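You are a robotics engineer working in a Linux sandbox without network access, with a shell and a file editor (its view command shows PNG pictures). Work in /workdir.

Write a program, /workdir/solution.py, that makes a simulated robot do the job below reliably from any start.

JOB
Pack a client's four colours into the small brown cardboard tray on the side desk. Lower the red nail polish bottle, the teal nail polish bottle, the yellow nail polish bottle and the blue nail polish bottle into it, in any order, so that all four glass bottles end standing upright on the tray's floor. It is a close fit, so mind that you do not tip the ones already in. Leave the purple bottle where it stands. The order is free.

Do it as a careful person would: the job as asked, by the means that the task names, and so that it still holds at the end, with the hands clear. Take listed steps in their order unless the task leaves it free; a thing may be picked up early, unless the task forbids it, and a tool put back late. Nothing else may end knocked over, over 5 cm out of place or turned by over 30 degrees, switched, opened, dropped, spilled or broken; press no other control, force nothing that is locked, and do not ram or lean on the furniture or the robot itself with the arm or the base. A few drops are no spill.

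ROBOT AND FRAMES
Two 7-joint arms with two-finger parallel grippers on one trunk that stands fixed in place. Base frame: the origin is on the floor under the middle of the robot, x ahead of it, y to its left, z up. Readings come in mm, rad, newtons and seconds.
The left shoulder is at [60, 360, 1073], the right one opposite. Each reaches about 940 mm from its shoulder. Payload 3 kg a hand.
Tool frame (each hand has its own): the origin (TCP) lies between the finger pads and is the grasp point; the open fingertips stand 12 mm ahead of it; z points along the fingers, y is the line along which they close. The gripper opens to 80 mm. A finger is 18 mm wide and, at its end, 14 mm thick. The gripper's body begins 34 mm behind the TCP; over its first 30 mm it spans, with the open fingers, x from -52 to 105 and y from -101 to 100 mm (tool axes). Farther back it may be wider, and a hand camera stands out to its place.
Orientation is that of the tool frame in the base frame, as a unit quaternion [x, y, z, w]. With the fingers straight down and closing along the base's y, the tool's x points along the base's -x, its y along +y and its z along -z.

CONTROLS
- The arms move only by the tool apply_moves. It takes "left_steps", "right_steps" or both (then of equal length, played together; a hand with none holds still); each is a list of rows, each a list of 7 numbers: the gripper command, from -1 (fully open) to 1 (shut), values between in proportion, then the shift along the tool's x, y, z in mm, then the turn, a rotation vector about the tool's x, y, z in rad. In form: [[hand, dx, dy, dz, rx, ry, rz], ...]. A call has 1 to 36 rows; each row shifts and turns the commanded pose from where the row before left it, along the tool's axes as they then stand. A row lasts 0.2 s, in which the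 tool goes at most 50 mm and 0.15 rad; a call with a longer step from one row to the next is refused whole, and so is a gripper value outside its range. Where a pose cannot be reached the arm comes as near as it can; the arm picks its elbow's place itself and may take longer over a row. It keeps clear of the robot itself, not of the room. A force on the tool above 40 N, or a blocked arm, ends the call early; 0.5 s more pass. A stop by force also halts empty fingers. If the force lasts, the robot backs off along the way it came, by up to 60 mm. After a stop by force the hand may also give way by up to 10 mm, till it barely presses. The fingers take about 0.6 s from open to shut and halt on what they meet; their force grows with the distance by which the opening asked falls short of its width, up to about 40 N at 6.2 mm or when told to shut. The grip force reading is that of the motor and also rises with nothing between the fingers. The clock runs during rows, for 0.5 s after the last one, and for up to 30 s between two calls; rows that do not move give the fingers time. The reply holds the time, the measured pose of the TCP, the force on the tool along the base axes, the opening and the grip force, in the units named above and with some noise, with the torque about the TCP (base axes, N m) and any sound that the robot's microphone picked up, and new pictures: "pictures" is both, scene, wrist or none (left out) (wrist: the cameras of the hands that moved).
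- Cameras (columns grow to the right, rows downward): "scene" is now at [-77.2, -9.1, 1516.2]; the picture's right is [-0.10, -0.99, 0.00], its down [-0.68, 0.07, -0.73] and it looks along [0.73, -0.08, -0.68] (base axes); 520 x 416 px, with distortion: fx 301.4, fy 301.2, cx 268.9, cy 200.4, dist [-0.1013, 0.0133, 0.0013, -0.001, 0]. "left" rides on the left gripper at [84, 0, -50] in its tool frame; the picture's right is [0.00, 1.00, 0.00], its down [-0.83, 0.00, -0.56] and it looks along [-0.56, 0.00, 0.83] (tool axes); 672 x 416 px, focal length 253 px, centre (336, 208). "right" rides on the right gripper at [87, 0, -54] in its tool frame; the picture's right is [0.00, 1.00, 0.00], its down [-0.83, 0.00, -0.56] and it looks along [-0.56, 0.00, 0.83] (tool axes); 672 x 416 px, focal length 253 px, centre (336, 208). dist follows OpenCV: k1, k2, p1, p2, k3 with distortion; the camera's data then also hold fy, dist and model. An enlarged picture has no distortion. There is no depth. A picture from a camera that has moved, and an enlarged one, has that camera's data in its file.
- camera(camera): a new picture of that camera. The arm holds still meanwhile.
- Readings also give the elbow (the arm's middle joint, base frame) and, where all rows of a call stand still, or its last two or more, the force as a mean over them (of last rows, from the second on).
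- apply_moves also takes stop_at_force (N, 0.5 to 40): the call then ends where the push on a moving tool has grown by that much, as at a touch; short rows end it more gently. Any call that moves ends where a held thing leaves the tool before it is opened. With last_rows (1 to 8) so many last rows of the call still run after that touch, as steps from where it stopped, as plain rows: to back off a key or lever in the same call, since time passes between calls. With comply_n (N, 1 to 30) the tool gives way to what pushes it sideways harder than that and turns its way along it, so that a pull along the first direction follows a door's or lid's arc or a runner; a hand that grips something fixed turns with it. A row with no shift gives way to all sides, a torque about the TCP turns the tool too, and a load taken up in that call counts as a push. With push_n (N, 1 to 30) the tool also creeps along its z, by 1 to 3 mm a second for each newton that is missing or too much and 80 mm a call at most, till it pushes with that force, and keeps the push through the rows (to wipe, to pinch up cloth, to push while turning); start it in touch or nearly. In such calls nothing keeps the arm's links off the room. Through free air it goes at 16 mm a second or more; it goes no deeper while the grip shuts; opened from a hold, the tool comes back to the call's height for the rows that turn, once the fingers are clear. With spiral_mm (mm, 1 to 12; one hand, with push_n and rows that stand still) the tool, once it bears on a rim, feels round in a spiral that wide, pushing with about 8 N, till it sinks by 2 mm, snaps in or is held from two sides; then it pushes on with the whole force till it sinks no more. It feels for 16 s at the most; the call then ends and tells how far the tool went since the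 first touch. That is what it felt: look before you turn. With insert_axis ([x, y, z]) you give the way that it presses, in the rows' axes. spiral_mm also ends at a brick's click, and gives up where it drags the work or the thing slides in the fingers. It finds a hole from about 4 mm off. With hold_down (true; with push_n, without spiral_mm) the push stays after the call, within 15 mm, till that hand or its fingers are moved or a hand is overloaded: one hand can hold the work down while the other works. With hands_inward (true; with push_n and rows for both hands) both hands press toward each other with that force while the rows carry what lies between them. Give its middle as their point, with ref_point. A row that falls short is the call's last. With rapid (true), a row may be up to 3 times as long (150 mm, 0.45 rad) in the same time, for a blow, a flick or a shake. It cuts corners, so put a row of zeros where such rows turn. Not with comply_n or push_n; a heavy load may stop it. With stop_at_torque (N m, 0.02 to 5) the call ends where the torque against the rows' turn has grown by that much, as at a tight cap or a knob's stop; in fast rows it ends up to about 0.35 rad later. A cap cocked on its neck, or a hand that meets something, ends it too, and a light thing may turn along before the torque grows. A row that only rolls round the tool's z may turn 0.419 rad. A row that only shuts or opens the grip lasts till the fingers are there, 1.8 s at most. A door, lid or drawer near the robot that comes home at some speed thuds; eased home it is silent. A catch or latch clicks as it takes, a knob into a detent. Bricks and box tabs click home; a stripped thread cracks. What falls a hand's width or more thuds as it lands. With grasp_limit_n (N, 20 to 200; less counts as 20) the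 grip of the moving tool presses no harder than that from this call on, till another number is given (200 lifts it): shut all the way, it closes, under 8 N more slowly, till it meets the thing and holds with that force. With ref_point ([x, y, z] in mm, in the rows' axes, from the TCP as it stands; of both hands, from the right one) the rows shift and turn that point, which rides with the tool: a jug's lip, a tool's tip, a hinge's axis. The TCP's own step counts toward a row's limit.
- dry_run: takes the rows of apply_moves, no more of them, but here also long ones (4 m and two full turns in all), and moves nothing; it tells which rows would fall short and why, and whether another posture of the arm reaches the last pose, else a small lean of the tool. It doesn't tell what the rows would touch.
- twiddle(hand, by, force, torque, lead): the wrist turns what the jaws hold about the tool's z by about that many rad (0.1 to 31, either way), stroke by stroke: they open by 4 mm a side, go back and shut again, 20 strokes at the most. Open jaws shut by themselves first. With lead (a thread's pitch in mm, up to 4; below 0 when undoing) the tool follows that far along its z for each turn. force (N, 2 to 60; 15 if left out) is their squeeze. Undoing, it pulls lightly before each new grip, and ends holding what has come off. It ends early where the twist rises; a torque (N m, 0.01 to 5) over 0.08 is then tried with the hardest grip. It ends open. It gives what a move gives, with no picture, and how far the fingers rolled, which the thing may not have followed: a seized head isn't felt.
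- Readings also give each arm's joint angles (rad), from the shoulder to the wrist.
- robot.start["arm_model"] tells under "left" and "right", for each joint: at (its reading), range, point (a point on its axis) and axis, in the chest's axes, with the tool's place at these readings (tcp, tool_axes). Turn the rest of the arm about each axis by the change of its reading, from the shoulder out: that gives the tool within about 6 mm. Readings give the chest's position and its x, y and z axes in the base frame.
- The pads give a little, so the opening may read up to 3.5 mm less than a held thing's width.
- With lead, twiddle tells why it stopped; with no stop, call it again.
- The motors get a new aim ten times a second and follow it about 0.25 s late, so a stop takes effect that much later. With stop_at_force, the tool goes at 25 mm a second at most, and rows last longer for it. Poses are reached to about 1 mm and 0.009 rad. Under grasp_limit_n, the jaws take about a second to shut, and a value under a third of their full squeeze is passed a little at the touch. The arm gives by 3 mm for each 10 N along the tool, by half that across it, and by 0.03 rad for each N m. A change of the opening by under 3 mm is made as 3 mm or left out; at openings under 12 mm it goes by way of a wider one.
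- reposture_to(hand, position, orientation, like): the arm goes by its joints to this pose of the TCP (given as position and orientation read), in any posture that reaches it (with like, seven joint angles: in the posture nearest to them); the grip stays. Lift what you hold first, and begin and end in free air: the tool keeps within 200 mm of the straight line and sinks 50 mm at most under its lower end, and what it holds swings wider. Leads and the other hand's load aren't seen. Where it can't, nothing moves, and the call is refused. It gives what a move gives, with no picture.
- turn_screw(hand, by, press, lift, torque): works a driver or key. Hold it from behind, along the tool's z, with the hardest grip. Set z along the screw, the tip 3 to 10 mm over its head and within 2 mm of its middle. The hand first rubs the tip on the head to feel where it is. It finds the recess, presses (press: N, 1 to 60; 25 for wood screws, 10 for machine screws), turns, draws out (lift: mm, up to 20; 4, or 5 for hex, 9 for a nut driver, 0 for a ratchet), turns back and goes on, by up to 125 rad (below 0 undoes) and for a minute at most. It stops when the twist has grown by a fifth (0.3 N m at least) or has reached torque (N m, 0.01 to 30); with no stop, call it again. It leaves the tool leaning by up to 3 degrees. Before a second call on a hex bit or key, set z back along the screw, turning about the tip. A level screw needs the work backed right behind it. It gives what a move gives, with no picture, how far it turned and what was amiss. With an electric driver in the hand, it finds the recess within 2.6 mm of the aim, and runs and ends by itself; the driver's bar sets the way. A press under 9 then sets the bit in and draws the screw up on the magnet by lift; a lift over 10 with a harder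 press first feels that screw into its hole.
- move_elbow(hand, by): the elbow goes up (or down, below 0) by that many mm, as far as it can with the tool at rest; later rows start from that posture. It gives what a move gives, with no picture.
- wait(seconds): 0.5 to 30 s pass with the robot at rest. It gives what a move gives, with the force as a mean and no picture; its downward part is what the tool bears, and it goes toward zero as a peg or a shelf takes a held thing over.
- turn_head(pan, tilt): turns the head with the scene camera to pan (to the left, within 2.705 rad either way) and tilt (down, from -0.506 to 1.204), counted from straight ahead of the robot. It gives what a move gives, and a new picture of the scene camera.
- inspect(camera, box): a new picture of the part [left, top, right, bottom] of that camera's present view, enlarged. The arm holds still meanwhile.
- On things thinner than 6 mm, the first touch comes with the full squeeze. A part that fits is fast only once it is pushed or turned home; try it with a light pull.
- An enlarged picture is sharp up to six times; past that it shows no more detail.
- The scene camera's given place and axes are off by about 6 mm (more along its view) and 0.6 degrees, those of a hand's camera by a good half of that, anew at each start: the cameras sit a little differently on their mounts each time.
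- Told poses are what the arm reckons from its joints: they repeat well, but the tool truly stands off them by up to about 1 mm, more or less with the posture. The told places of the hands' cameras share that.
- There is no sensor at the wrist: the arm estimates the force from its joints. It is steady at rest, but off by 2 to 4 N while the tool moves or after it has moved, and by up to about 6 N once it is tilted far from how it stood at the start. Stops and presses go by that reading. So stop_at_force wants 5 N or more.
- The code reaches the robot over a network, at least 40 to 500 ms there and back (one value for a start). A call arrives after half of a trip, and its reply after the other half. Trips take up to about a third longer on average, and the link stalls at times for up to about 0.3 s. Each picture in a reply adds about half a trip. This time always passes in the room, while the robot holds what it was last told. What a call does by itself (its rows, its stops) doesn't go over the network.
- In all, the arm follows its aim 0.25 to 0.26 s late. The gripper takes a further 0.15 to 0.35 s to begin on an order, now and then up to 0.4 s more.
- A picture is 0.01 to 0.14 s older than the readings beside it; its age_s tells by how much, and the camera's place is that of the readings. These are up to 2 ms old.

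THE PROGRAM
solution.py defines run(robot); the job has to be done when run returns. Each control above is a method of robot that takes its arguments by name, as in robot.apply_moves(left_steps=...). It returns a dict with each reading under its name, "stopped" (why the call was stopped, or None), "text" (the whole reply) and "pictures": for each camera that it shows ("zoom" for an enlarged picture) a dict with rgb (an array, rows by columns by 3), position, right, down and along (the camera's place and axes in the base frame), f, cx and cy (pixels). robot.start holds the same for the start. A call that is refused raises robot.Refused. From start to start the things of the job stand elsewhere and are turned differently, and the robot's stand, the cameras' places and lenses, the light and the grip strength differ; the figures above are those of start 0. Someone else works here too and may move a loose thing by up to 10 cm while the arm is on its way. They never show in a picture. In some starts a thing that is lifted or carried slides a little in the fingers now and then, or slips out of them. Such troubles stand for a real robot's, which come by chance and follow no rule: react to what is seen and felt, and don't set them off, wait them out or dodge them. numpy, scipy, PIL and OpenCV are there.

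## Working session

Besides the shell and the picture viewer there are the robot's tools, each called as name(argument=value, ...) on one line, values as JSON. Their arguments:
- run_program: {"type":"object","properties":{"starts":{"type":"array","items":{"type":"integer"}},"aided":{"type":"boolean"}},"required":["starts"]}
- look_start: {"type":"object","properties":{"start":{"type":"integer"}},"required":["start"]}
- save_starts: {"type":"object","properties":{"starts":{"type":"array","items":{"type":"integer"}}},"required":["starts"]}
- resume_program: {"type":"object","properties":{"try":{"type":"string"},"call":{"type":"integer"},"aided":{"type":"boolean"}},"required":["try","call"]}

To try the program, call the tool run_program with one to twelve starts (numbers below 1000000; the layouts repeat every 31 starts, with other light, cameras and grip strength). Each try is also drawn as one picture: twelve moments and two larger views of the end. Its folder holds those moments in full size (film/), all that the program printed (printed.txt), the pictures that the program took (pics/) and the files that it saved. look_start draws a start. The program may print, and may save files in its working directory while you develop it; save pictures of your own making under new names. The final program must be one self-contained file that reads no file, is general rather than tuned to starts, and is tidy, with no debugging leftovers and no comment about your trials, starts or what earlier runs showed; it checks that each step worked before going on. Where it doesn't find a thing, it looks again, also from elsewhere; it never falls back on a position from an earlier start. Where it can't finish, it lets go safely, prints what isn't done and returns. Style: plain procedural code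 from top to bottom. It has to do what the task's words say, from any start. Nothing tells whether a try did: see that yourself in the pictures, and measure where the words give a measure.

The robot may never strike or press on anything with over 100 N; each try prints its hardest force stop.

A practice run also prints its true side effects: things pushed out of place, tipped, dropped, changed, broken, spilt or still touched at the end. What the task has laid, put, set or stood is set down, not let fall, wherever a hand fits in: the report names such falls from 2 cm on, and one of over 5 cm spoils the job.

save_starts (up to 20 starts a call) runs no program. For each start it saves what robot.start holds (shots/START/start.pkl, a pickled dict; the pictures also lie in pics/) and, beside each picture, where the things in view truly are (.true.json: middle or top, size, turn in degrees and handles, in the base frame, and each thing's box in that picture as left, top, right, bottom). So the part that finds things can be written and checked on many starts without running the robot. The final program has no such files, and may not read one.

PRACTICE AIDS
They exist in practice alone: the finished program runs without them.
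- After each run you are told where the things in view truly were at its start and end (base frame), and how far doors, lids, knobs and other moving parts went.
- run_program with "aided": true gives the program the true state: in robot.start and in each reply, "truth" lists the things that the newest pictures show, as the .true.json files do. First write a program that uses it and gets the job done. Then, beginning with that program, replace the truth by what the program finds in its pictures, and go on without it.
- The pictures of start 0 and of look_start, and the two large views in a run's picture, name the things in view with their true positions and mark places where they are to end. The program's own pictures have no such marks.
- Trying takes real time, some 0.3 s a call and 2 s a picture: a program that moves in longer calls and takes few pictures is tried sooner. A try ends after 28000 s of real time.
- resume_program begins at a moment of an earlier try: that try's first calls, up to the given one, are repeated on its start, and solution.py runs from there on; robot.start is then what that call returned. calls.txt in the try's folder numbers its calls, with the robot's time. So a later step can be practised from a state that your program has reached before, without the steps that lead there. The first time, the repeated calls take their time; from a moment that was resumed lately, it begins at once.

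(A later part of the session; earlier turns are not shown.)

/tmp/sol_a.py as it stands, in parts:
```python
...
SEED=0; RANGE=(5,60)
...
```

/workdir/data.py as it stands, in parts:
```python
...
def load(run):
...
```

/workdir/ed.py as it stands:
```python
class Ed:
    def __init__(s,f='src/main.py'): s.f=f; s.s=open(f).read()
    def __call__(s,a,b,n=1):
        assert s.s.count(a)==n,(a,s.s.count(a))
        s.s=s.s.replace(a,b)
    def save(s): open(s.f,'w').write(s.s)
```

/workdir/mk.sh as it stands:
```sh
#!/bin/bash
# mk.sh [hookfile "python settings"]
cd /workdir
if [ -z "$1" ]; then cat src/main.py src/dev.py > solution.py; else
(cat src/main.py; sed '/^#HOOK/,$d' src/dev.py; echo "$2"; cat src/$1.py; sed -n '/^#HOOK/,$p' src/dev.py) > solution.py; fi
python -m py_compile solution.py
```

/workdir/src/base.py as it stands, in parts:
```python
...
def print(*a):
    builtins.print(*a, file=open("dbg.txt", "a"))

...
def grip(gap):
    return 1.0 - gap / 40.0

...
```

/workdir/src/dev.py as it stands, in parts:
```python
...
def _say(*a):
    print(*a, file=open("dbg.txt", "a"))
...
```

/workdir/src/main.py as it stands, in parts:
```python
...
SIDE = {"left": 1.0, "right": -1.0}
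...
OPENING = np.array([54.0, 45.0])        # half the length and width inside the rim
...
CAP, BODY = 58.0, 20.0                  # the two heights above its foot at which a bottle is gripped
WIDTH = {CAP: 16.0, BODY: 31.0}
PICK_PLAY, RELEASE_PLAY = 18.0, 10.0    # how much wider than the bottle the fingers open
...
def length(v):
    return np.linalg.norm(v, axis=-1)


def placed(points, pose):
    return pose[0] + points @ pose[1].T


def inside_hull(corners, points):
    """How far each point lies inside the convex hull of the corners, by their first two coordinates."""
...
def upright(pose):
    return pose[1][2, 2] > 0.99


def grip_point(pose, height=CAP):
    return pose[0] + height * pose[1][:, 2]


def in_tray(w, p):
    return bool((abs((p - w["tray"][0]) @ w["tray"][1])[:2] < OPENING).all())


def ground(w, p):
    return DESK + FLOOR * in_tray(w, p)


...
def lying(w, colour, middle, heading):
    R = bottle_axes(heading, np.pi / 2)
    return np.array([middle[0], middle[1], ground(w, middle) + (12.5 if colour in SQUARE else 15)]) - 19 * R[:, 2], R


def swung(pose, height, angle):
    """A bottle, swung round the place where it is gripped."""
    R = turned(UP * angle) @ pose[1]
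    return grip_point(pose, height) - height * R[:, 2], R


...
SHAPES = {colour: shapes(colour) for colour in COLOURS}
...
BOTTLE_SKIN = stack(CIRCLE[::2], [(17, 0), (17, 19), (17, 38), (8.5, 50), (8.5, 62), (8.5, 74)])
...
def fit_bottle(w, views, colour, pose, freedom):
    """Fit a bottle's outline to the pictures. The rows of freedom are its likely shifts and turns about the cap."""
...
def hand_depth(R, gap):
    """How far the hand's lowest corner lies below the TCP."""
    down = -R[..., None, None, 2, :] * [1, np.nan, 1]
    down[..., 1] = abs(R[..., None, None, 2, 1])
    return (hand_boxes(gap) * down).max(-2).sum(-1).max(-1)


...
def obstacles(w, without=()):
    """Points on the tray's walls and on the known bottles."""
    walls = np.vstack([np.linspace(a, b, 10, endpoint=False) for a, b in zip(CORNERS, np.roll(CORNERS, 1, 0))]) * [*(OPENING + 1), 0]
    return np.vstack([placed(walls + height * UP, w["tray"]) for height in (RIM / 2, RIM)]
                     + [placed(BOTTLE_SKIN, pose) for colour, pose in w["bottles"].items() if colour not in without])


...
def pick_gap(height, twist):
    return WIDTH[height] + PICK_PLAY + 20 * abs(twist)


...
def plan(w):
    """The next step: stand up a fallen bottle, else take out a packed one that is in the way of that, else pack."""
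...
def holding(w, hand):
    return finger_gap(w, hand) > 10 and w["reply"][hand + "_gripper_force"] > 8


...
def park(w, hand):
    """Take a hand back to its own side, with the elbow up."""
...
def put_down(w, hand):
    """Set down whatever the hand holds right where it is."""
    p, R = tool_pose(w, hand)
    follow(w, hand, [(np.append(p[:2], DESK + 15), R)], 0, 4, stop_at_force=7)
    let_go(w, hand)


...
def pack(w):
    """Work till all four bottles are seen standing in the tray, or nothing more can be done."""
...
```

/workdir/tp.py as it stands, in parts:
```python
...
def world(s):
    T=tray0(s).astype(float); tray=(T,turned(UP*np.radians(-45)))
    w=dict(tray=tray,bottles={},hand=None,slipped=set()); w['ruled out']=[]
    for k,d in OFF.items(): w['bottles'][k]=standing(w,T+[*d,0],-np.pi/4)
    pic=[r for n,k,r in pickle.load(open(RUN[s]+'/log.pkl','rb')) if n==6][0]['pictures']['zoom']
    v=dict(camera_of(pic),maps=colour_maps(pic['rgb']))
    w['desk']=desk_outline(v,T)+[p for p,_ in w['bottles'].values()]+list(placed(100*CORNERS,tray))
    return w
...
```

```bash
cd /workdir; export OMP_NUM_THREADS=1; cat > /tmp/e1.py <<'E'
import sys; sys.path.insert(0,'/workdir')
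from ed import Ed
rep=Ed()
rep('''        sight = (grip_point(pose, 40) - view["eye"]) / 5
        pose = fit_bottle(w, [view], colour, pose, np.vstack([freedom, [*sight, *still]]))["pose"]
''','''        pose = fit_bottle(w, [view], colour, pose, np.vstack([freedom, [*np.cross(R[:, 1], 6 * axis), *still]]))["pose"]
''')
rep.save()
E
python /tmp/e1.py; cat tp.py; cat data.py | head -30; sed 's/ el \[[^]]*\]//' runs/017_start30/dbg.txt | awk '/PLAN \(.teal.*None/{f=1} f{print}' | grep -v "^tray True" | head -36 | cut -c1-190
```

```text
from off import *
import time
from multiprocessing import Pool
RUN={1:'runs/010_start1',2:'runs/010_start2',8:'runs/010_start8',4:'runs/009_start4',6:'runs/010_start6'}
def world(s):
    T=tray0(s).astype(float); tray=(T,turned(UP*np.radians(-45)))
    w=dict(tray=tray,bottles={},hand=None,slipped=set()); w['ruled out']=[]
    for k,d in OFF.items(): w['bottles'][k]=standing(w,T+[*d,0],-np.pi/4)
    pic=[r for n,k,r in pickle.load(open(RUN[s]+'/log.pkl','rb')) if n==6][0]['pictures']['zoom']
    v=dict(camera_of(pic),maps=colour_maps(pic['rgb']))
    w['desk']=desk_outline(v,T)+[p for p,_ in w['bottles'].values()]+list(placed(100*CORNERS,tray))
    return w
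def job(a):
    s,c=a; w0=world(s); T=w0['tray'][0]; out=[]
    for hd in range(0,360,45):
        w=dict(w0,bottles=dict(w0['bottles']))
        w['bottles'][c]=lying(w,c,w['bottles'][c][0]+(T-w['bottles'][c][0])*.1,np.radians(hd)); t=time.time(); txt=''
        for i in range(8):
            if upright(w['bottles'][c]): break
            st=plan(w)
            if not st: txt+=' NONE'; break
            h=st['hand']
            if st['colour']!=c: txt+=' ['+st['colour']+']'
            else: txt+=f" | {h[0]} {st['hold']} "+' '.join(f"sw{np.degrees(swing_of(h,*st[k])):.0f} l{np.degrees(np.arccos(-st[k][1][2,2])):.0f} b{bend_of(h,*st[k]):.2f}" for k in('pick','place'))+f" {np.round(st['goal'][0][:2]-T[:2]).astype(int)}"
            w['bottles'][st['colour']]=st['goal']
        out.append(f"{s} {c} {hd} {txt} {time.time()-t:.1f}s")
    return '\n'.join(out)
if __name__=='__main__':
    for r in Pool(2).map(job,[(s,c) for s in (8,1) for c in ('red',)]): print(r)
import pickle,glob,numpy as np,json,os
from scipy.optimize import linear_sum_assignment
from scipy.spatial.transform import Rotation as Rot
OFF=dict(red=(0,170),teal=(-106,106),yellow=(-170,0),blue=(-99,-113),purple=(64,-163))
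def tray0(s):
    for c in ('scene','right','left'):
        for t in json.load(open(f'shots/{s%31}/pics/000_{c}.true.json'))['things']:
            if t['name']=='trinket tray' and 'top' in t: return np.array(t['top'])-[0,0,3]
def load(run):
    s=int(run.split('start')[1]); T=tray0(s); out=[]
    th={c:dict(c=T+[*d,19],yaw=-45,tilt=0,k=T+[*d,56]) for c,d in OFF.items()}
    for cam,r in pickle.load(open(run+'/log.pkl','rb')):
        seen=[t for t in r['truth'] if t['name']=='nail polish bottle']; caps=[t for t in r['truth'] if t['name']=='nail polish bottle cap']
        names=list(th); now={}
        if seen:
            C=np.array([[np.sqrt(np.linalg.norm(np.array(t['centre'])-th[c]['c']))+1000*((min(t['size'])<26)!=(c in('teal','yellow'))) for c in names] for t in seen])
            for i,j in zip(*linear_sum_assignment(C)):
                t=seen[i]; b=dict(c=np.array(t['centre']),yaw=t['yaw'],tilt=t['tilt']); b['k']=b['c']+[0,0,37]
                if t['tilt']>2 and caps:
                    k=min(caps,key=lambda k:abs(np.linalg.norm(k['centre']-b['c'])-37)); b['k']=np.array(k['centre'])
                th[names[j]]=b; now[names[j]]=b
        for name,p in r['pictures'].items():
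            out.append(dict(run=run,start=s,cam=name,reply=r,pic=p,truth={c:dict(b) for c,b in th.items()},seen=set(now),tray=T))
    return out
def everything():
    return [v for run in sorted(glob.glob('runs/006_*'))+['runs/005_start0','runs/005_start3'] for v in load(run)]
if __name__=='__main__':
    D=everything(); print(len(D)); 
    from collections import Counter; print(Counter(v['cam'] for v in D)); print(D[0]['pic'].keys(), D[0]['reply'].keys())
PLAN ('teal', 'left', None, (58.0, 0.0), '[621.6 -62.3 782.5] tilt 90 head 150', [(151, 23), (7, 1)]) 3.3s
  #59 t=165.0 right rows 12 p [399.0, -359.1, 1011.6] gap 60.3 F [-0.6, 2.3, -0.4]  
  #60 dry every row is in reach
  #61 t=170.2 left rows 23 p [838.0, 57.3, 902.2] gap 34.2 F [0.4, -0.9, 0.3]  PIC
observe 1 focus teal doubtful  0.2s
      teal [817.7  82.4 792.7] tilt 68 head -52 | err [-0.3  1.4 -2.3] tilt 62 yaw -50.0
  #62 t=172.4 left rows 3 p [840.2, 54.4, 853.1] gap 34.2 F [0.3, -0.8, 1.0]  
  #63 t=175.0 left rows 11 p [840.8, 53.1, 820.5] gap 34.2 F [1.0, 1.6, -0.6] stopped in row 11 (left hand): the force on the tool changed by as much as was asked; the commanded pose now l P
  #64 t=176.9 left rows 6 p [841.0, 52.8, 903.1] gap 34.2 F [1.3, 0.2, 0.4]  
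  #65 t=182.3 left rows 24 p [773.0, 146.9, 919.9] gap 70.2 F [0.9, 0.0, -0.2]  PIC
  #66 t=183.9 left rows 3 p [748.6, 79.2, 919.4] gap 70.2 F [0.5, 0.3, -0.2]  PIC
observe 2 focus None doubtful  6.3s
      red [866.5  44.8 792. ] tilt 0 head 0 | err [ 0.5 -0.2  0. ] tilt 0 yaw -61.0
      teal [817.1  82.8 794.7] tilt 62 head -50 | err [-0.9  1.8 -0.3] tilt 62 yaw -51.0
      blue [743.8 -62.5 789. ] tilt 0 head 0 | err [0.8 1.5 0. ] tilt 0 yaw -10.0
PLAN ('teal', 'left', None, (58.0, 0.3), '[622.3 -62.3 782.5] tilt 90 head 150', [(166, 31), (7, 10)]) 3.0s
  #67 dry every row is in reach
  #68 t=199.7 left rows 25 p [839.1, 56.7, 911.9] gap 40.1 F [0.9, 0.2, -0.7]  PIC
observe 1 focus teal doubtful  0.2s
      teal [818.6  82.3 794.7] tilt 62 head -53 | err [ 0.6  1.3 -0.3] tilt 62 yaw -51.0
  #69 t=201.7 left rows 3 p [839.3, 54.9, 858.7] gap 40.1 F [0.0, -0.4, 0.9]  
  #70 t=204.6 left rows 11 p [839.3, 55.4, 813.0] gap 40.1 F [0.3, -1.0, -0.6]  PIC
  #71 t=206.3 left rows 1 p [839.2, 55.1, 813.2] gap 0.0 F [-0.2, -0.5, -0.5]  
  #72 t=207.9 left rows 3 p [839.2, 55.0, 813.3] gap 39.9 F [-0.6, -1.0, -0.3]  
  #73 t=209.7 left rows 6 p [839.5, 55.2, 910.8] gap 40.0 F [0.4, -0.4, 0.2]  
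  #74 t=215.4 left rows 26 p [774.2, 144.3, 921.1] gap 70.0 F [0.3, 0.8, 0.4]  PIC
  #75 t=216.9 left rows 3 p [751.2, 79.1, 919.9] gap 70.0 F [0.2, -0.1, 0.1]  PIC
observe 2 focus None doubtful  6.4s
      red [863.9  37.7 792. ] tilt 0 head 0 | err [ 0.9 -0.3  0. ] tilt 0 yaw -33.0
      teal [820.5  73.6 785.5] tilt 90 head -67 | err [ 0.5 -0.4 -1.5] tilt 90 yaw 146.0
      blue [743.7 -62.4 789. ] tilt 0 head 0 | err [0.7 1.6 0. ] tilt 0 yaw -10.0
PLAN None 0.2s
  #76 t=225.9 left rows 3 p [796.2, 104.9, 919.9] gap 70.0 F [0.3, 0.4, 0.3]  PIC
  #77 t=227.6 left rows 3 p [772.5, 37.0, 919.9] gap 70.0 F [-0.8, 0.3, 0.6]  PIC
observe 2 focus None doubtful  4.9s
      red [863.9  38.2 792. ] tilt 0 head 0 | err [0.9 0.2 0. ] tilt 0 yaw -33.0
```

```bash
cd /workdir; export OMP_NUM_THREADS=1; cat > tp2.py <<'E'
from tp import *
def poses(w,c,n,rng):
    out=[]
    while len(out)<n:
        b=lying(w,c,placed(np.array([rng.uniform(-45,45),rng.uniform(-35,35),0]),w['tray']),rng.uniform(0,2*np.pi))
        q=(placed(np.vstack(SHAPES[c][::2]),b)-w['tray'][0])@w['tray'][1]
        if (abs(q[:,:2])<OPENING-.5).all(): out.append(b)
    return out
def job(a):
    s,c=a; w0=world(s); rng=np.random.default_rng(1); out=[]
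    for b in poses(w0,c,14,rng):
        w=dict(w0,bottles=dict(w0['bottles'])); w['bottles'][c]=b
        st=plan(w); q=(grip_point(b)-w['tray'][0])@w['tray'][1]
        out.append(f"{'ok'+str(st['hold']) if st and st['colour']==c else '--'}")
    return f"{s} {c} {np.round(w0['tray'][0][:2])} {sum(o!='--' for o in out)}/{len(out)} "+' '.join(out).replace('58.0, ','C').replace('20.0, ','B').replace('ok','')
if __name__=='__main__':
    for r in Pool(2).map(job,[(s,c) for s in (8,1,2,4) for c in ('red',)]): print(r)
E
time python tp2.py
```

```text
8 red [ 827. -190.] 12/14 -- (B0.0) (C0.0) (C-0.3) (B-0.3) (C0.0) (B0.0) (C0.0) (C0.3) (C0.0) (C0.0) (C0.0) -- (C0.0)
1 red [ 802. -165.] 13/14 -- (B0.0) (C0.0) (C0.3) (B0.0) (C0.0) (B0.0) (C0.0) (C0.0) (C0.0) (C0.0) (C0.0) (B0.0) (C0.0)
2 red [827.  64.] 7/14 -- (B0.0) (B-0.3) -- (B-0.3) (C0.0) -- (C0.0) (B0.3) -- (C0.0) -- -- --
4 red [ 658. -106.] 13/14 -- (B0.0) (C0.0) (C0.0) (B0.0) (C0.0) (B0.0) (C0.0) (C0.0) (C0.0) (C0.0) (C0.0) (B0.0) (C0.0)
real	1m7.419s
user	1m50.921s
sys	0m7.981s
```

```bash
cd /workdir; export OMP_NUM_THREADS=1; grep -n "hold\b\|HOLDS\|pick_gap\|twist" src/main.py | cut -c1-170
```

```text
28:HOLDS = [(height, twist) for twist in (0.0, 0.3, -0.3, 0.6, -0.6) for height in (CAP, BODY)]
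405:        twist = x @ freedom
406:        Q = turned(twist[3:])
407:        return pivot + Q @ (p - pivot) + twist[:3], Q @ R
702:                    result = (total, dict(colour=colour, hand=hand, slot=slot, goal=sites[slot], hold=HOLDS[0],
716:def pick_gap(height, twist):
717:    return WIDTH[height] + PICK_PLAY + 20 * abs(twist)
720:def plan_standing(w, colour, hold):
723:    With a twist the fingers come down askew to a lying bottle and swing it round as they close."""
724:    (height, twist), gap, points = hold, pick_gap(*hold), obstacles(w, [colour])
725:    start, itself = swung(w["bottles"][colour], *hold), placed(BOTTLE_SKIN[BOTTLE_SKIN[:, 2] != 38], w["bottles"][colour])
727:    if not any(np.isfinite(cost).any() for _, _, cost in picks.values()) or (twist and bottle_room(start, points) < 1):
733:        steps.append((cost, dict(colour=colour, hand=hand, slot=None, goal=goal, hold=hold,
746:        onward = stand + stances(w, second, goal, pick_gap(CAP, 0), points, abs(TILTS + 0.85) < 0.05)[2].min()
759:    for hold, colour in itertools.product(HOLDS, fallen):
760:        if step := plan_standing(w, colour, hold):
765:        if inside and any(plan_standing(emptied, colour, hold) for hold in HOLDS):
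767:                if step := plan_standing(w, other, HOLDS[0]):
912:    hand, colour, (height, twist), (p, R) = step["hand"], step["colour"], step["hold"], step["pick"]
913:    planned, gap = w["bottles"][colour], pick_gap(height, twist)
931:            w["bottles"][colour] = seen = swung(seen, height, twist)
```

```bash
cd /workdir; export OMP_NUM_THREADS=1; cat > /tmp/e1.py <<'E'
import sys; sys.path.insert(0,'/workdir')
from ed import Ed
rep=Ed()
rep('''HOLDS = [(height, twist) for twist in (0.0, 0.3, -0.3, 0.6, -0.6) for height in (CAP, BODY)]
''','''HOLDS = [(height, twist, WIDTH[height] + play + 20 * abs(twist))       # grip height, twist and finger gap, the best first
         for play in (PICK_PLAY, 9.0) for twist in (0.0, 0.3, -0.3, 0.6, -0.6) for height in (CAP, BODY)]
''')
rep('''def pick_gap(height, twist):
    return WIDTH[height] + PICK_PLAY + 20 * abs(twist)


''','')
rep('''    (height, twist), gap, points = hold, pick_gap(*hold), obstacles(w, [colour])
    start, itself = swung(w["bottles"][colour], *hold), placed(BOTTLE_SKIN[BOTTLE_SKIN[:, 2] != 38], w["bottles"][colour])
''','''    (height, twist, gap), pose, points = hold, w["bottles"][colour], obstacles(w, [colour])
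    start, itself = swung(pose, height, twist), placed(BOTTLE_SKIN[BOTTLE_SKIN[:, 2] != 38], pose)
''')
rep('pick_gap(CAP, 0)','WIDTH[CAP] + PICK_PLAY')
rep('''    hand, colour, (height, twist), (p, R) = step["hand"], step["colour"], step["hold"], step["pick"]
    planned, gap = w["bottles"][colour], pick_gap(height, twist)
''','''    hand, colour, (height, twist, gap), (p, R) = step["hand"], step["colour"], step["hold"], step["pick"]
    planned = w["bottles"][colour]
''')
rep.save()
E
python /tmp/e1.py; sed -i "s/'ok'+str(st\['hold'\])/'ok'+str(st['hold'][:2])+'*'*(HOLDS.index(st['hold'])>9)/; s/for s in (8,1,2,4) for c in ('red',)/for s in (2,8) for c in ('red','teal')/; s/poses(w0,c,14,rng)/poses(w0,c,20,rng)/" tp2.py; time python tp2.py
cat > /tmp/e1.py <<'E'
import sys; sys.path.insert(0,'/workdir')
from ed import Ed
rep=Ed()
rep('''    rise = np.maximum(ground(w, grip) + 1.0 + hand_depth(Rs, gap) - grip[2], 0)
''','''    rise = np.maximum(ground(w, grip) + 1.0 + hand_depth(Rs, gap) - grip[2], 5.0 * (in_tray(w, grip) and not upright(pose)))
''')
rep.save()
E
python /tmp/e1.py; time python tp2.py
```

```text
2 red [827.  64.] 11/20 -- (B0.0) (B-0.3) (B0.0)* (B-0.3) (C0.0) -- (C0.0) (B0.3) -- (C0.0) -- -- -- (C0.3) -- (B0.0)* -- -- (B0.0)
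2 teal [827.  64.] 11/20 -- (B0.0) (B-0.3) (B0.0)* (B-0.3) (C0.0) -- (B0.0) (C0.0)* -- (C0.0) -- -- -- (B0.0) (C0.3) -- (B0.0)* -- --
8 red [ 827. -190.] 18/20 (B0.0)* (B0.0) (C0.0) (C-0.3) (B-0.3) (C0.0) (B0.0) (C0.0) (C0.3) (C0.0) (C0.0) (C0.0) -- (C0.0) (C0.3) -- (B0.0)* (C0.3) (B0.0) (C0.0)
8 teal [ 827. -190.] 17/20 (B0.0)* (B0.0) (C0.0) (C-0.3) (B-0.3) (C0.0) (B0.0) (C0.0) (C0.3) (C0.0) (C0.0) (C0.0) -- (C0.0) (B0.0) (C0.3) -- (B0.0)* -- (B0.0)
2 red [827.  64.] 12/20 -- (B0.0) (B-0.3) (B0.0)* (B-0.3) (C0.0) -- (C0.0) (B0.3) (C0.0)* (C0.0) -- -- -- (C0.3) -- (B0.0)* -- -- (B0.0)
2 teal [827.  64.] 11/20 -- (B0.0) (B-0.3) (B0.0)* (B-0.3) (C0.0) -- (B0.0) (C0.0)* -- (C0.0) -- -- -- (B0.0) (C0.3) -- (B0.0)* -- --
8 red [ 827. -190.] 18/20 (B0.0)* (B0.0) (C0.0) (C-0.3) (B-0.3) (C0.0) (B0.0) (C0.0) (C0.3) (C0.0) (C0.0) (C0.0) -- (C0.0) (C0.3) -- (B0.0)* (C0.3) (B0.0) (C0.0)
8 teal [ 827. -190.] 17/20 (B0.0)* (B0.0) (C0.0) (C-0.3) (B-0.3) (C0.0) (B0.0) (C0.0) (C0.3) (C0.0) (C0.0) (C0.0) -- (C0.0) (B0.0) (C0.3) -- (B0.0)* -- (B0.0)
real	1m33.956s
user	2m43.270s
sys	0m11.322s

real	1m26.145s
user	2m32.294s
sys	0m11.500s
```

```bash
cd /workdir; export OMP_NUM_THREADS=1; cat > /tmp/e1.py <<'E'
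import sys; sys.path.insert(0,'/workdir')
from ed import Ed
rep=Ed()
rep('''grip[2], 5.0 * (in_tray(w, grip) and not upright(pose)))
''','''grip[2], 0)
''')
rep.save()
E
python /tmp/e1.py; cat > src/hook_move.py <<'E'
_plan = plan; _H = {"n": 0}
def plan(w):
    if "rng" not in _H:
        _H["rng"] = np.random.default_rng(int(abs(w["tray"][0][1]) * 10) + SEED)
    rng = _H["rng"]; _H["n"] += 1
    if _H["n"] in (1, 3, 5, 7):
        what = rng.choice(["tray", "next", "next", "other"]) if _H["n"] != 3 else "tray"
        step = _plan(w)
        out = [c for c in w["bottles"] if not in_tray(w, w["bottles"][c][0])]
        if step:
            names = [c for c in w["bottles"] if c not in out] if what == "tray" else [step["colour"] if what == "next" else rng.choice(out)]
            for _ in range(200):
                a = rng.uniform(0, 2 * np.pi); d = rng.uniform(*RANGE) * np.array([np.cos(a), np.sin(a), 0])
                if what == "tray":
                    ok = all(length(w["tray"][0] + d - w["bottles"][c][0]) > 95 for c in out)
                else:
                    p = w["bottles"][names[0]][0] + d
                    ok = length(p - w["tray"][0]) > 100 and inside_hull(w["desk"], p[None])[0] > 20 and all(length(p - w["bottles"][c][0]) > 50 for c in out if c != names[0])
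                if ok:
                    for c in names: w["bottles"][c] = (w["bottles"][c][0] + d, w["bottles"][c][1])
                    if what == "tray": w["tray"] = (w["tray"][0] + d, w["tray"][1])
                    _say("BELIEF SHIFT", what, names, np.round(d)); break
    return _plan(w)
E
./mk.sh hook_move "SEED=0; RANGE=(12,100)"
```

```text
(no output)
```

run_program(starts=[31,33,35,37], aided=true)

```text
start 31: the program ran to its end; ended at 194 s after 85 calls; force stops 0; side effects: none; picture: runs/018_start31/film.png
truly, at the start (base frame, mm): nail polish bottle middle [775.0, 31.0, 789.0], turned -45.0 degrees; trinket tray top [775.0, -139.0, 773.0], turned -47.0 degrees; nail polish bottle middle [669.0, -33.0, 789.0], turned -45.0 degrees; nail polish bottle middle [605.0, -139.0, 789.0], turned -45.0 degrees; nail polish bottle middle [676.0, -252.0, 789.0], turned -45.0 degrees; nail polish bottle cap middle [605.0, -139.0, 826.0], turned -45.0 degrees; nail polish bottle cap middle [676.0, -252.0, 826.0], turned -45.0 degrees; nail polish bottle cap middle [669.0, -33.0, 826.0], turned -45.0 degrees; nail polish bottle cap middle [775.0, 31.0, 826.0], turned -45.0 degrees; trinket tray middle [775.0, -139.0, 788.0], turned -45.0 degrees; nail polish bottle cap middle [839.0, -301.0, 826.0], turned -45.0 degrees; nail polish bottle middle [839.0, -301.0, 789.0], turned -45.0 degrees; nail art chest first left drawer middle [424.0, -667.0, 907.0], slid to 0.0 (shut 0.0, open 92.0); nail art chest second left drawer middle [424.0, -667.0, 858.0], slid to 0.0 (shut 0.0, open 92.0); nail art chest third left drawer middle [424.0, -667.0, 809.0], slid to 0.0 (shut 0.0, open 92.0)
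truly, at the end (base frame, mm): nail polish bottle middle [809.0, -142.0, 792.0], turned -59.0 degrees; trinket tray top [775.0, -139.0, 773.0], turned -47.0 degrees; nail polish bottle middle [772.0, -105.0, 792.0], turned -39.0 degrees; nail polish bottle middle [741.0, -135.0, 792.0], turned -39.0 degrees; nail polish bottle middle [779.0, -173.0, 792.0], turned -50.0 degrees; nail art chest first left drawer middle [424.0, -667.0, 907.0], slid to 0.0 (shut 0.0, open 92.0); nail art chest second left drawer middle [424.0, -667.0, 858.0], slid to 0.0 (shut 0.0, open 92.0); nail art chest third left drawer middle [424.0, -667.0, 809.0], slid to 0.0 (shut 0.0, open 92.0); nail art chest first centre drawer middle [355.0, -736.0, 907.0], slid to 0.0 (shut 0.0, open 92.0); nail art chest fourth left drawer middle [424.0, -667.0, 760.0], slid to -0.0 (shut 0.0, open 92.0); nail art chest second centre drawer middle [355.0, -736.0, 858.0], slid to 0.0 (shut 0.0, open 92.0); nail art chest middle [361.0, -742.0, 840.0], turned -135.0 degrees; nail art chest third centre drawer middle [355.0, -736.0, 809.0], slid to 0.0 (shut 0.0, open 92.0); nail polish bottle cap middle [741.0, -135.0, 829.0], turned -39.0 degrees
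truly, parts that move: nail art chest first left drawer slides from 0 (shut) to 92 (open) mm: 0 at the start, 0 to 0 on the way, 0 at the end; nail art chest second left drawer slides from 0 (shut) to 92 (open) mm: 0 at the start, 0 to 0 on the way, 0 at the end; nail art chest third left drawer slides from 0 (shut) to 92 (open) mm: 0 at the start, 0 to 0 on the way, 0 at the end; nail art chest first centre drawer slides from 0 (shut) to 92 (open) mm: 0 at the start, 0 to 0 on the way, 0 at the end; nail art chest fourth left drawer slides from 0 (shut) to 92 (open) mm: -0 at the start, -0 to -0 on the way, -0 at the end; nail art chest second centre drawer slides from 0 (shut) to 92 (open) mm: 0 at the start, 0 to 0 on the way, 0 at the end; nail art chest third centre drawer slides from 0 (shut) to 92 (open) mm: 0 at the start, 0 to 0 on the way, 0 at the end
The yellow bottle slipped out of the fingers.
All four bottles stand in the tray.

start 33: the program ran to its end; ended at 204 s after 81 calls; force stops 0; side effects: none; picture: runs/018_start33/film.png
truly, at the start (base frame, mm): nail polish bottle middle [827.0, 233.0, 789.0], turned -45.0 degrees; trinket tray top [827.0, 64.0, 773.0], turned -47.0 degrees; nail polish bottle middle [721.0, 170.0, 789.0], turned -45.0 degrees; nail polish bottle middle [658.0, 64.0, 789.0], turned -45.0 degrees; nail polish bottle middle [728.0, -49.0, 789.0], turned -45.0 degrees; nail polish bottle cap middle [728.0, -49.0, 826.0], turned -45.0 degrees; nail polish bottle cap middle [721.0, 170.0, 826.0], turned -45.0 degrees; nail polish bottle cap middle [658.0, 64.0, 826.0], turned -45.0 degrees; nail polish bottle cap middle [827.0, 233.0, 826.0], turned -45.0 degrees; nail polish bottle cap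 middle [891.0, -99.0, 826.0], turned -45.0 degrees; nail polish bottle middle [891.0, -99.0, 789.0], turned -45.0 degrees; trinket tray middle [827.0, 64.0, 788.0], turned -45.0 degrees
truly, at the end (base frame, mm): nail polish bottle middle [864.0, 59.0, 792.0], turned -60.0 degrees; trinket tray top [828.0, 63.0, 773.0], turned -47.0 degrees; nail polish bottle middle [823.0, 97.0, 792.0], turned -58.0 degrees; nail polish bottle middle [793.0, 68.0, 792.0], turned -47.0 degrees; nail polish bottle middle [833.0, 31.0, 792.0], turned -20.0 degrees; nail art chest first left drawer middle [424.0, -667.0, 907.0], slid to 0.0 (shut 0.0, open 92.0); nail art chest second left drawer middle [424.0, -667.0, 858.0], slid to 0.0 (shut 0.0, open 92.0); nail art chest third left drawer middle [424.0, -667.0, 809.0], slid to 0.0 (shut 0.0, open 92.0); nail art chest first centre drawer middle [355.0, -736.0, 907.0], slid to 0.0 (shut 0.0, open 92.0); nail art chest fourth left drawer middle [424.0, -667.0, 760.0], slid to -0.0 (shut 0.0, open 92.0); nail art chest second centre drawer middle [355.0, -736.0, 858.0], slid to 0.0 (shut 0.0, open 92.0); nail art chest middle [361.0, -742.0, 840.0], turned -135.0 degrees; nail art chest third centre drawer middle [355.0, -736.0, 809.0], slid to 0.0 (shut 0.0, open 92.0)
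truly, parts that move: nail art chest first left drawer slides from 0 (shut) to 92 (open) mm: 0 at the start, 0 to 0 on the way, 0 at the end; nail art chest second left drawer slides from 0 (shut) to 92 (open) mm: 0 at the start, 0 to 0 on the way, 0 at the end; nail art chest third left drawer slides from 0 (shut) to 92 (open) mm: 0 at the start, 0 to 0 on the way, 0 at the end; nail art chest first centre drawer slides from 0 (shut) to 92 (open) mm: 0 at the start, 0 to 0 on the way, 0 at the end; nail art chest fourth left drawer slides from 0 (shut) to 92 (open) mm: -0 at the start, -0 to -0 on the way, -0 at the end; nail art chest second centre drawer slides from 0 (shut) to 92 (open) mm: 0 at the start, 0 to 0 on the way, 0 at the end; nail art chest third centre drawer slides from 0 (shut) to 92 (open) mm: 0 at the start, 0 to 0 on the way, 0 at the end
All four bottles stand in the tray.

start 35: the program ran to its end; ended at 170 s after 69 calls; force stops 0; side effects: none; picture: runs/018_start35/film.png
truly, at the start (base frame, mm): nail polish bottle middle [658.0, 64.0, 789.0], turned -45.0 degrees; trinket tray top [658.0, -106.0, 773.0], turned -47.0 degrees; nail polish bottle middle [552.0, 0.0, 789.0], turned -45.0 degrees; nail polish bottle middle [488.0, -106.0, 789.0], turned -45.0 degrees; nail polish bottle middle [559.0, -219.0, 789.0], turned -45.0 degrees; nail polish bottle cap middle [559.0, -219.0, 826.0], turned -45.0 degrees; nail polish bottle cap middle [658.0, 64.0, 826.0], turned -45.0 degrees; nail polish bottle cap middle [488.0, -106.0, 826.0], turned -45.0 degrees; nail polish bottle cap middle [552.0, 0.0, 826.0], turned -45.0 degrees; nail polish bottle cap middle [721.0, -269.0, 826.0], turned -45.0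 degrees; nail polish bottle middle [721.0, -269.0, 789.0], turned -45.0 degrees; trinket tray middle [658.0, -106.0, 788.0], turned -45.0 degrees; nail art chest first left drawer middle [424.0, -667.0, 907.0], slid to 0.0 (shut 0.0, open 92.0); nail art chest second left drawer middle [424.0, -667.0, 858.0], slid to 0.0 (shut 0.0, open 92.0); star charm middle [423.0, -640.0, 798.0], turned -70.0 degrees; nail art chest third left drawer middle [424.0, -667.0, 809.0], slid to 0.0 (shut 0.0, open 92.0)
truly, at the end (base frame, mm): nail polish bottle middle [691.0, -109.0, 792.0], turned -59.0 degrees; trinket tray top [658.0, -106.0, 773.0], turned -47.0 degrees; nail polish bottle middle [653.0, -73.0, 792.0], turned -46.0 degrees; nail polish bottle middle [624.0, -103.0, 792.0], turned -49.0 degrees; nail polish bottle middle [662.0, -139.0, 792.0], turned -29.0 degrees; nail art chest first left drawer middle [424.0, -667.0, 907.0], slid to 0.0 (shut 0.0, open 92.0); nail art chest second left drawer middle [424.0, -667.0, 858.0], slid to 0.0 (shut 0.0, open 92.0); nail art chest third left drawer middle [424.0, -667.0, 809.0], slid to 0.0 (shut 0.0, open 92.0); nail polish bottle cap middle [721.0, -269.0, 826.0], turned -45.0 degrees; nail polish bottle cap middle [624.0, -103.0, 829.0], turned -49.0 degrees; nail polish bottle cap middle [662.0, -139.0, 829.0], turned -29.0 degrees; nail art chest first centre drawer middle [355.0, -736.0, 907.0], slid to 0.0 (shut 0.0, open 92.0); nail art chest fourth left drawer middle [424.0, -667.0, 760.0], slid to -0.0 (shut 0.0, open 92.0); nail polish bottle middle [721.0, -269.0, 789.0], turned -45.0 degrees; nail art chest second centre drawer middle [355.0, -736.0, 858.0], slid to 0.0 (shut 0.0, open 92.0); nail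 polish bottle cap middle [653.0, -73.0, 829.0], turned -46.0 degrees
truly, parts that move: nail art chest first left drawer slides from 0 (shut) to 92 (open) mm: 0 at the start, 0 to 0 on the way, 0 at the end; nail art chest second left drawer slides from 0 (shut) to 92 (open) mm: 0 at the start, 0 to 0 on the way, 0 at the end; nail art chest third left drawer slides from 0 (shut) to 92 (open) mm: 0 at the start, 0 to 0 on the way, 0 at the end; nail art chest fourth left drawer slides from 0 (shut) to 92 (open) mm: -0 at the start, -0 to -0 on the way, -0 at the end; nail art chest second centre drawer slides from 0 (shut) to 92 (open) mm: 0 at the start, 0 to 0 on the way, 0 at the end; nail art chest first centre drawer slides from 0 (shut) to 92 (open) mm: 0 at the start, 0 to 0 on the way, 0 at the end
All four bottles stand in the tray.

start 37: the program ran to its end; ended at 170 s after 72 calls; force stops 0; side effects: none; picture: runs/018_start37/film.png
truly, at the start (base frame, mm): nail polish bottle middle [799.0, 7.0, 789.0], turned -45.0 degrees; trinket tray top [799.0, -162.0, 773.0], turned -47.0 degrees; nail polish bottle middle [693.0, -56.0, 789.0], turned -45.0 degrees; nail polish bottle middle [629.0, -162.0, 789.0], turned -45.0 degrees; nail polish bottle middle [700.0, -275.0, 789.0], turned -45.0 degrees; nail polish bottle cap middle [700.0, -275.0, 826.0], turned -45.0 degrees; nail polish bottle cap middle [629.0, -162.0, 826.0], turned -45.0 degrees; nail art chest first left drawer middle [425.0, -666.0, 907.0], slid to 0.0 (shut 0.0, open 92.0); nail polish bottle cap middle [693.0, -56.0, 826.0], turned -45.0 degrees; nail art chest second left drawer middle [425.0, -666.0, 858.0], slid to 0.0 (shut 0.0, open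 92.0); nail polish bottle cap middle [799.0, 7.0, 826.0], turned -45.0 degrees; nail polish bottle cap middle [863.0, -325.0, 826.0], turned -45.0 degrees; nail art chest third left drawer middle [425.0, -666.0, 809.0], slid to 0.0 (shut 0.0, open 92.0); nail polish bottle middle [863.0, -325.0, 789.0], turned -45.0 degrees; trinket tray middle [799.0, -162.0, 788.0], turned -45.0 degrees; nail art chest fourth left drawer middle [425.0, -666.0, 760.0], slid to -0.0 (shut 0.0, open 92.0)
truly, at the end (base frame, mm): nail polish bottle middle [834.0, -164.0, 792.0], turned -59.0 degrees; trinket tray top [799.0, -162.0, 773.0], turned -47.0 degrees; nail polish bottle middle [795.0, -129.0, 792.0], turned -44.0 degrees; nail polish bottle middle [765.0, -158.0, 792.0], turned -46.0 degrees; nail polish bottle middle [804.0, -195.0, 792.0], turned -50.0 degrees; nail art chest first left drawer middle [425.0, -666.0, 907.0], slid to 0.0 (shut 0.0, open 92.0); nail art chest second left drawer middle [425.0, -666.0, 858.0], slid to 0.0 (shut 0.0, open 92.0); nail art chest third left drawer middle [425.0, -666.0, 809.0], slid to 0.0 (shut 0.0, open 92.0); nail art chest first centre drawer middle [355.0, -736.0, 907.0], slid to 0.0 (shut 0.0, open 92.0); nail art chest fourth left drawer middle [425.0, -666.0, 760.0], slid to -0.0 (shut 0.0, open 92.0); nail art chest second centre drawer middle [355.0, -736.0, 858.0], slid to 0.0 (shut 0.0, open 92.0); nail art chest middle [361.0, -742.0, 840.0], turned -135.0 degrees; nail art chest third centre drawer middle [355.0, -736.0, 809.0], slid to 0.0 (shut 0.0, open 92.0)
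truly, parts that move: nail art chest first left drawer slides from 0 (shut) to 92 (open) mm: 0 at the start, 0 to 0 on the way, 0 at the end; nail art chest second left drawer slides from 0 (shut) to 92 (open) mm: 0 at the start, 0 to 0 on the way, 0 at the end; nail art chest third left drawer slides from 0 (shut) to 92 (open) mm: 0 at the start, 0 to 0 on the way, 0 at the end; nail art chest fourth left drawer slides from 0 (shut) to 92 (open) mm: -0 at the start, -0 to -0 on the way, -0 at the end; nail art chest first centre drawer slides from 0 (shut) to 92 (open) mm: 0 at the start, 0 to 0 on the way, 0 at the end; nail art chest second centre drawer slides from 0 (shut) to 92 (open) mm: 0 at the start, 0 to 0 on the way, 0 at the end; nail art chest third centre drawer slides from 0 (shut) to 92 (open) mm: 0 at the start, 0 to 0 on the way, 0 at the end
All four bottles stand in the tray.
```

```bash
cd /workdir; for s in 31 33 35 37; do echo == $s; grep  "BELIEF\|^PLAN\|SURVEY\|tray False\|touch\|doubtful {\|elbow" runs/018_start$s/dbg.txt | sed "s/(58.0, 0.0, 34.0), //; s/tilt 0 head.*//; s/np.str_//" | cut -c1-75 | awk '/^PLAN/{p=$0; next} {if(p)print p; p=""; print}'; done
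```

```text
== 31
SURVEY True [ 774.4 -138.4  770. ] ['red', 'teal', 'yellow', 'blue', 'purpl
PLAN ('red', 'right', 0, '[ 807.2 -142.3  792. ] 
BELIEF SHIFT other [('teal')] [ -4. -31.   0.]
PLAN ('red', 'right', 0, '[ 807.2 -142.3  792. ] 
touch -0.5
PLAN ('teal', 'right', 2, '[ 771.2 -106.3  792. ] 
touch -0.4
PLAN ('yellow', 'right', 3, '[ 742.3 -135.   792. ] 
BELIEF SHIFT tray ['red', 'teal'] [ 20. -43.   0.]
PLAN ('yellow', 'right', 3, '[ 762.6 -178.   792. ] 
tray False [ 795.5 -181.6  770. ] -44.5
touch 0.6
SURVEY True [ 774.5 -138.6  770. ] ['red', 'teal', 'yellow', 'blue', 'purpl
PLAN ('yellow', 'right', 3, '[ 741.7 -134.7  792. ] 
BELIEF SHIFT other [('blue')] [ 52. -20.   0.]
PLAN ('yellow', 'right', 3, '[ 741.7 -134.7  792. ] 
touch -0.4
PLAN ('blue', 'right', 1, '[ 778.6 -171.3  792. ] 
touch 0.1
== 33
SURVEY True [827.5  64.4 770. ] ['red', 'teal', 'yellow', 'blue', 'purple']
PLAN ('red', 'left', 0, '[860.4  60.5 792. ] 
BELIEF SHIFT next ['red'] [61. 32.  0.]
PLAN ('red', 'left', 0, '[860.4  60.5 792. ] 
observe 1 focus red doubtful {'red'} 0.1s
PLAN ('red', 'left', 0, '[860.4  60.5 792. ] 
touch 1.5
PLAN ('blue', 'left', 1, '[831.6  31.3 792. ] 
BELIEF SHIFT tray ['red'] [  3. -26.   0.]
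PLAN ('teal', 'left', 2, '[826.4  71.6 792. ] 
tray False [830.3  38.7 770. ] -45.0
SURVEY True [828.4  64.7 770. ] ['red', 'teal', 'yellow', 'blue', 'purple']
PLAN ('blue', 'left', 1, '[832.3  31.8 792. ] 
touch -0.7
PLAN ('teal', 'left', 2, '[824.5  96.9 792. ] 
BELIEF SHIFT tray ['red', 'blue'] [-35.  -8.   0.]
PLAN ('teal', 'left', 2, '[790.   88.9 792. ] 
tray False [793.9  56.  770. ] -45.0
SURVEY True [827.8  64.4 770. ] ['red', 'teal', 'yellow', 'blue', 'purple']
PLAN ('teal', 'left', 2, '[823.9  97.3 792. ] 
touch -0.2
PLAN ('yellow', 'left', 3, '[795.1  68.1 792. ] 
BELIEF SHIFT next ['yellow'] [-4. 80.  0.]
PLAN ('yellow', 'left', 3, '[795.1  68.1 792. ] 
touch 1.0
== 35
SURVEY True [ 658.1 -106.5  770. ] ['red', 'teal', 'yellow', 'blue', 'purpl
PLAN ('blue', 'left', 1, '[ 662.  -139.4  792. ] 
BELIEF SHIFT other [('teal')] [-22.  10.   0.]
PLAN ('blue', 'left', 1, '[ 662.  -139.4  792. ] 
touch -0.2
PLAN ('red', 'right', 0, '[ 690.7 -110.5  792. ] 
touch -0.0
PLAN ('teal', 'right', 2, '[653.2 -72.2 792. ] 
BELIEF SHIFT tray ['red', 'blue'] [21.  8.  0.]
PLAN ('teal', 'right', 2, '[673.9 -63.8 792. ] 
tray False [678.4 -96.6 770. ] -44.0
SURVEY True [ 657.5 -106.   770. ] ['red', 'teal', 'yellow', 'blue', 'purpl
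PLAN ('teal', 'left', 2, '[653.6 -73.1 792. ] 
touch -0.1
PLAN ('yellow', 'right', 3, '[ 624.5 -102.3  792. ] 
BELIEF SHIFT other [('yellow')] [-6. 44.  0.]
PLAN ('yellow', 'right', 3, '[ 624.5 -102.3  792. ] 
touch -0.6
== 37
SURVEY True [ 799.3 -162.4  770. ] ['red', 'teal', 'yellow', 'blue', 'purpl
PLAN ('red', 'right', 0, '[ 832.2 -166.3  792. ] 
BELIEF SHIFT next ['red'] [19.  1.  0.]
PLAN ('red', 'right', 0, '[ 832.  -165.4  792. ] 
touch 0.5
PLAN ('teal', 'right', 2, '[ 795.5 -128.8  792. ] 
BELIEF SHIFT tray ['red'] [51. 46.  0.]
PLAN ('teal', 'right', 2, '[846.1 -83.  792. ] 
tray False [ 850.3 -115.8  770. ] -44.5
SURVEY True [ 799.5 -162.1  770. ] ['red', 'teal', 'yellow', 'blue', 'purpl
PLAN ('teal', 'right', 2, '[ 795.6 -129.3  792. ] 
touch -0.8
PLAN ('yellow', 'right', 3, '[ 766.2 -157.9  792. ] 
BELIEF SHIFT next ['yellow'] [-33. -51.   0.]
PLAN ('yellow', 'right', 3, '[ 766.2 -157.9  792. ] 
touch -0.3
PLAN ('blue', 'right', 1, '[ 803.  -194.7  792. ] 
BELIEF SHIFT other [('blue')] [25.  3.  0.]
PLAN ('blue', 'right', 1, '[ 803.  -194.7  792. ] 
touch -0.8
```

```bash
cd /workdir; grep -h "move_elbow" runs/01[78]*/dbg.txt | cut -c1-200; awk 'length>140' src/main.py | wc -l; awk '{print length}' src/main.py | sort -n | tail -3; grep -n "#" src/main.py | grep -v "# ----" | cut -c1-170; python -m pyflakes src/main.py 2>&1 | head
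```

```text
  #104 move_elbow {'hand': 'left', 'by': 88.29999999999995} 298.8 [399.9, 360.7, 1011.5] [-42.0, 454.1, 1369.1] [0.466, -0.651, -0.483, 2.787, -0.347, 0.972, -2.869]
  #71 move_elbow {'hand': 'right', 'by': 76.09999999999991} 208.2 [399.5, -359.5, 1012.9] [-41.9, -451.0, 1370.0] [-2.686, 0.646, 2.674, 2.782, -0.33, 0.981, -2.882]
4
144
150
150
17:SQUARE = ("teal", "yellow")             # square bottles with gold caps; the rest are round with black caps
21:DESK = 770.0                            # height of the desk top
22:RIM, FLOOR = 36.0, 3.0                  # the tray's rim and floor above the desk
23:OPENING = np.array([54.0, 45.0])        # half the length and width inside the rim
25:CAP, BODY = 58.0, 20.0                  # the two heights above its foot at which a bottle is gripped
27:PICK_PLAY, RELEASE_PLAY = 18.0, 10.0    # how much wider than the bottle the fingers open
28:HOLDS = [(height, twist, WIDTH[height] + play + 20 * abs(twist))       # grip height, twist and finger gap, the best first
30:TRAVEL = DESK + 118.0                   # an empty hand travels with all its parts above this
34:TILTS = np.radians([*range(-133, 36, 7), *range(84, 134, 7)])    # in between, the cap would hide the bottle from the camera
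python3.13: No module named pyflakes
```

```bash
cd /workdir; cat > /tmp/s3.py <<'E'
import pickle,glob,numpy as np
for d in sorted(glob.glob('runs/01[2-8]*')):
    log=pickle.load(open(d+'/log.pkl','rb')); out=[]
    for h in ('left','right'):
        q=np.array([r[h+'_joint angles'] for n,k,r in log if h+'_joint angles' in r]); e=np.array([r[h+'_elbow'] for n,k,r in log if h+'_elbow' in r])
        out.append(f"{h[0]} q1 {q[:,0].min():.1f}..{q[:,0].max():.1f} q3 {abs(q[:,2]).max():.1f} el {e[:,2].min():.0f}")
    print(d[5:],' | '.join(out), open(d+'/dbg.txt').read().count('fall short'))
E
python /tmp/s3.py
```

```text
012_start1 l q1 0.4..0.4 q3 0.4 el 1370 | r q1 0.4..0.9 q3 0.6 el 1153 0
012_start10 l q1 0.4..0.4 q3 0.4 el 1371 | r q1 0.6..1.0 q3 0.6 el 1151 0
012_start11 l q1 0.4..0.7 q3 0.4 el 1179 | r q1 0.5..1.1 q3 0.5 el 1190 0
012_start12 l q1 0.6..0.6 q3 0.6 el 1363 | r q1 0.4..0.8 q3 0.5 el 1150 0
012_start13 l q1 0.2..0.5 q3 0.2 el 1181 | r q1 0.3..0.8 q3 0.4 el 1192 0
012_start9 l q1 0.4..0.4 q3 0.4 el 1371 | r q1 0.2..0.9 q3 0.4 el 1210 0
013_start14 l q1 0.5..0.9 q3 0.7 el 1164 | r q1 0.5..1.0 q3 0.5 el 1181 0
013_start15 l q1 0.2..2.5 q3 2.5 el 1043 | r q1 0.2..0.7 q3 0.3 el 1152 0
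013_start16 l q1 0.5..0.5 q3 0.5 el 1369 | r q1 0.4..0.8 q3 0.4 el 1149 0
013_start9 l q1 0.3..0.6 q3 0.4 el 1188 | r q1 0.3..0.8 q3 0.4 el 1172 0
014_start17 l q1 0.4..0.4 q3 0.4 el 1375 | r q1 0.3..1.5 q3 1.0 el 1161 0
014_start18 l q1 0.5..0.5 q3 0.5 el 1369 | r q1 0.3..1.4 q3 1.0 el 1186 0
014_start19 l q1 0.4..0.4 q3 0.4 el 1373 | r q1 0.4..0.8 q3 0.8 el 1135 0
014_start20 l q1 0.4..0.9 q3 0.4 el 1180 | r q1 0.4..0.4 q3 0.4 el 1373 0
014_start21 l q1 -0.7..1.0 q3 1.2 el 1198 | r q1 0.4..0.9 q3 0.5 el 1276 0
015_start19 l q1 -2.1..0.7 q3 2.1 el 1159 | r q1 0.4..1.6 q3 1.0 el 1136 0
015_start20 l q1 0.3..1.4 q3 0.9 el 1095 | r q1 -2.1..0.5 q3 2.4 el 1159 0
015_start22 l q1 0.5..1.0 q3 0.6 el 1318 | r q1 0.2..0.7 q3 0.2 el 1191 0
016_start22 l q1 0.5..1.3 q3 0.6 el 1252 | r q1 0.2..0.7 q3 0.2 el 1191 0
016_start23 l q1 0.5..0.7 q3 0.5 el 1190 | r q1 0.5..0.8 q3 0.5 el 1194 0
016_start24 l q1 0.1..0.7 q3 0.4 el 1167 | r q1 0.4..2.9 q3 2.2 el 1066 2
016_start25 l q1 0.5..0.7 q3 0.6 el 1180 | r q1 0.3..0.7 q3 0.3 el 1171 0
017_start26 l q1 0.2..1.0 q3 0.4 el 1175 | r q1 0.2..0.6 q3 0.3 el 1190 0
017_start28 l q1 0.2..2.9 q3 2.5 el 1161 | r q1 0.2..0.2 q3 0.2 el 1379 0
017_start29 l q1 0.3..1.2 q3 0.7 el 1086 | r q1 -2.7..0.6 q3 2.7 el 1158 0
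017_start30 l q1 0.0..0.8 q3 0.6 el 1129 | r q1 0.3..0.7 q3 0.4 el 1127 0
018_start31 l q1 0.4..0.4 q3 0.4 el 1372 | r q1 0.5..1.1 q3 0.7 el 1152 0
018_start33 l q1 0.2..0.9 q3 0.5 el 1160 | r q1 0.3..0.3 q3 0.4 el 1375 0
018_start35 l q1 0.3..0.9 q3 0.5 el 1199 | r q1 0.6..1.2 q3 0.7 el 1221 0
018_start37 l q1 0.4..0.4 q3 0.4 el 1374 | r q1 0.4..0.8 q3 0.6 el 1155 0
```

```bash
cd /workdir; cat > /tmp/e1.py <<'E'
import sys; sys.path.insert(0,'/workdir')
from ed import Ed
rep=Ed()
rep('''def run(robot):
''','''def clear_hands(w):
    for hand in SIDE:
        if holding(w, hand):
            put_down(w, hand)
        park(w, hand)


def run(robot):
''')
rep('''    try:
        pack(w)
    except robot.Refused as refusal:
        print("A move was refused:", refusal)
    for hand in SIDE:
        if holding(w, hand):
            put_down(w, hand)
        park(w, hand)
''','''    for stage in (pack, clear_hands):
        try:
            stage(w)
        except robot.Refused as refusal:
            print("A move was refused:", refusal)
''')
rep.save()
E
python /tmp/e1.py; awk 'length>130 {print NR": "$0}' src/main.py
```

```text
297:                                             flags=cv2.INTER_LINEAR | cv2.WARP_INVERSE_MAP) for image in (view["maps"]["light"], ~mask))
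302:             sides += [[np.roll(cv2.blur(image, box), -sign * half[1 - axis], axis) for image in (sign * rise, shows)] for sign in (1, -1)]
394:         sums += [[shoulder @ polish, shoulder @ part["no_polish"]], [cap @ part["may"], cap @ part["no_cap"]], [whole @ polish, (1 - whole) @ polish]]
413:         x = least_squares(lambda x: np.concatenate([misfit(part, colour, moved(x)) * part["step"] / part["scale"] for part in parts] + [2 * x]),
437:         mask = cv2.morphologyEx(((view["maps"][colour] > 0.5) & ~hidden(w, view, colour)).astype(np.uint8), cv2.MORPH_CLOSE, np.ones((5, 5)))
494:     """The pose of a held bottle in the tool frame, as it may have swung between the pads, or slid outward and with that sideways."""
544:     return np.array([[[-9, g, -7], [9, g + 14, 12]], [[-10, g + 3, -12], [10, g + 19, -7]], [[-11, g + 6, -34], [11, g + 26, -12]],
573:     walls = np.vstack([np.linspace(a, b, 10, endpoint=False) for a, b in zip(CORNERS, np.roll(CORNERS, 1, 0))]) * [*(OPENING + 1), 0]
695:             rest += way_blocked(sites[colour][0], sites[slot][0], [sites[s][0] for s in present] + [bottles[c][0] for c in bottles if c not in ready])
699:                 cost = cost + abs(swing_of(hand, p0, R0)[:, :, None] - swing_of(hand, p1, R1)[:, None]) + askew * (colour in SQUARE)
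731:                                  pick=(picks[hand][0][pick_at], picks[hand][1][pick_at]), place=(place[0][place_at], place[1][place_at]))))
741:     for (stand, spot, second), heading in itertools.product(sorted(sites, key=lambda site: site[0])[:16], np.arange(12) * np.pi / 6):
820:     rows = [[0, *((p1 - p0) @ R0).tolist(), *(turn_between(R0, R1) @ R0).tolist()] for (p0, R0), (p1, R1) in zip(poses, poses[1:])]
986:     w["bottles"][colour] = standing(w, foot, np.arctan2(axes[1, 0], axes[0, 0])) if upright(step["goal"]) else unrolled((foot, axes))
```

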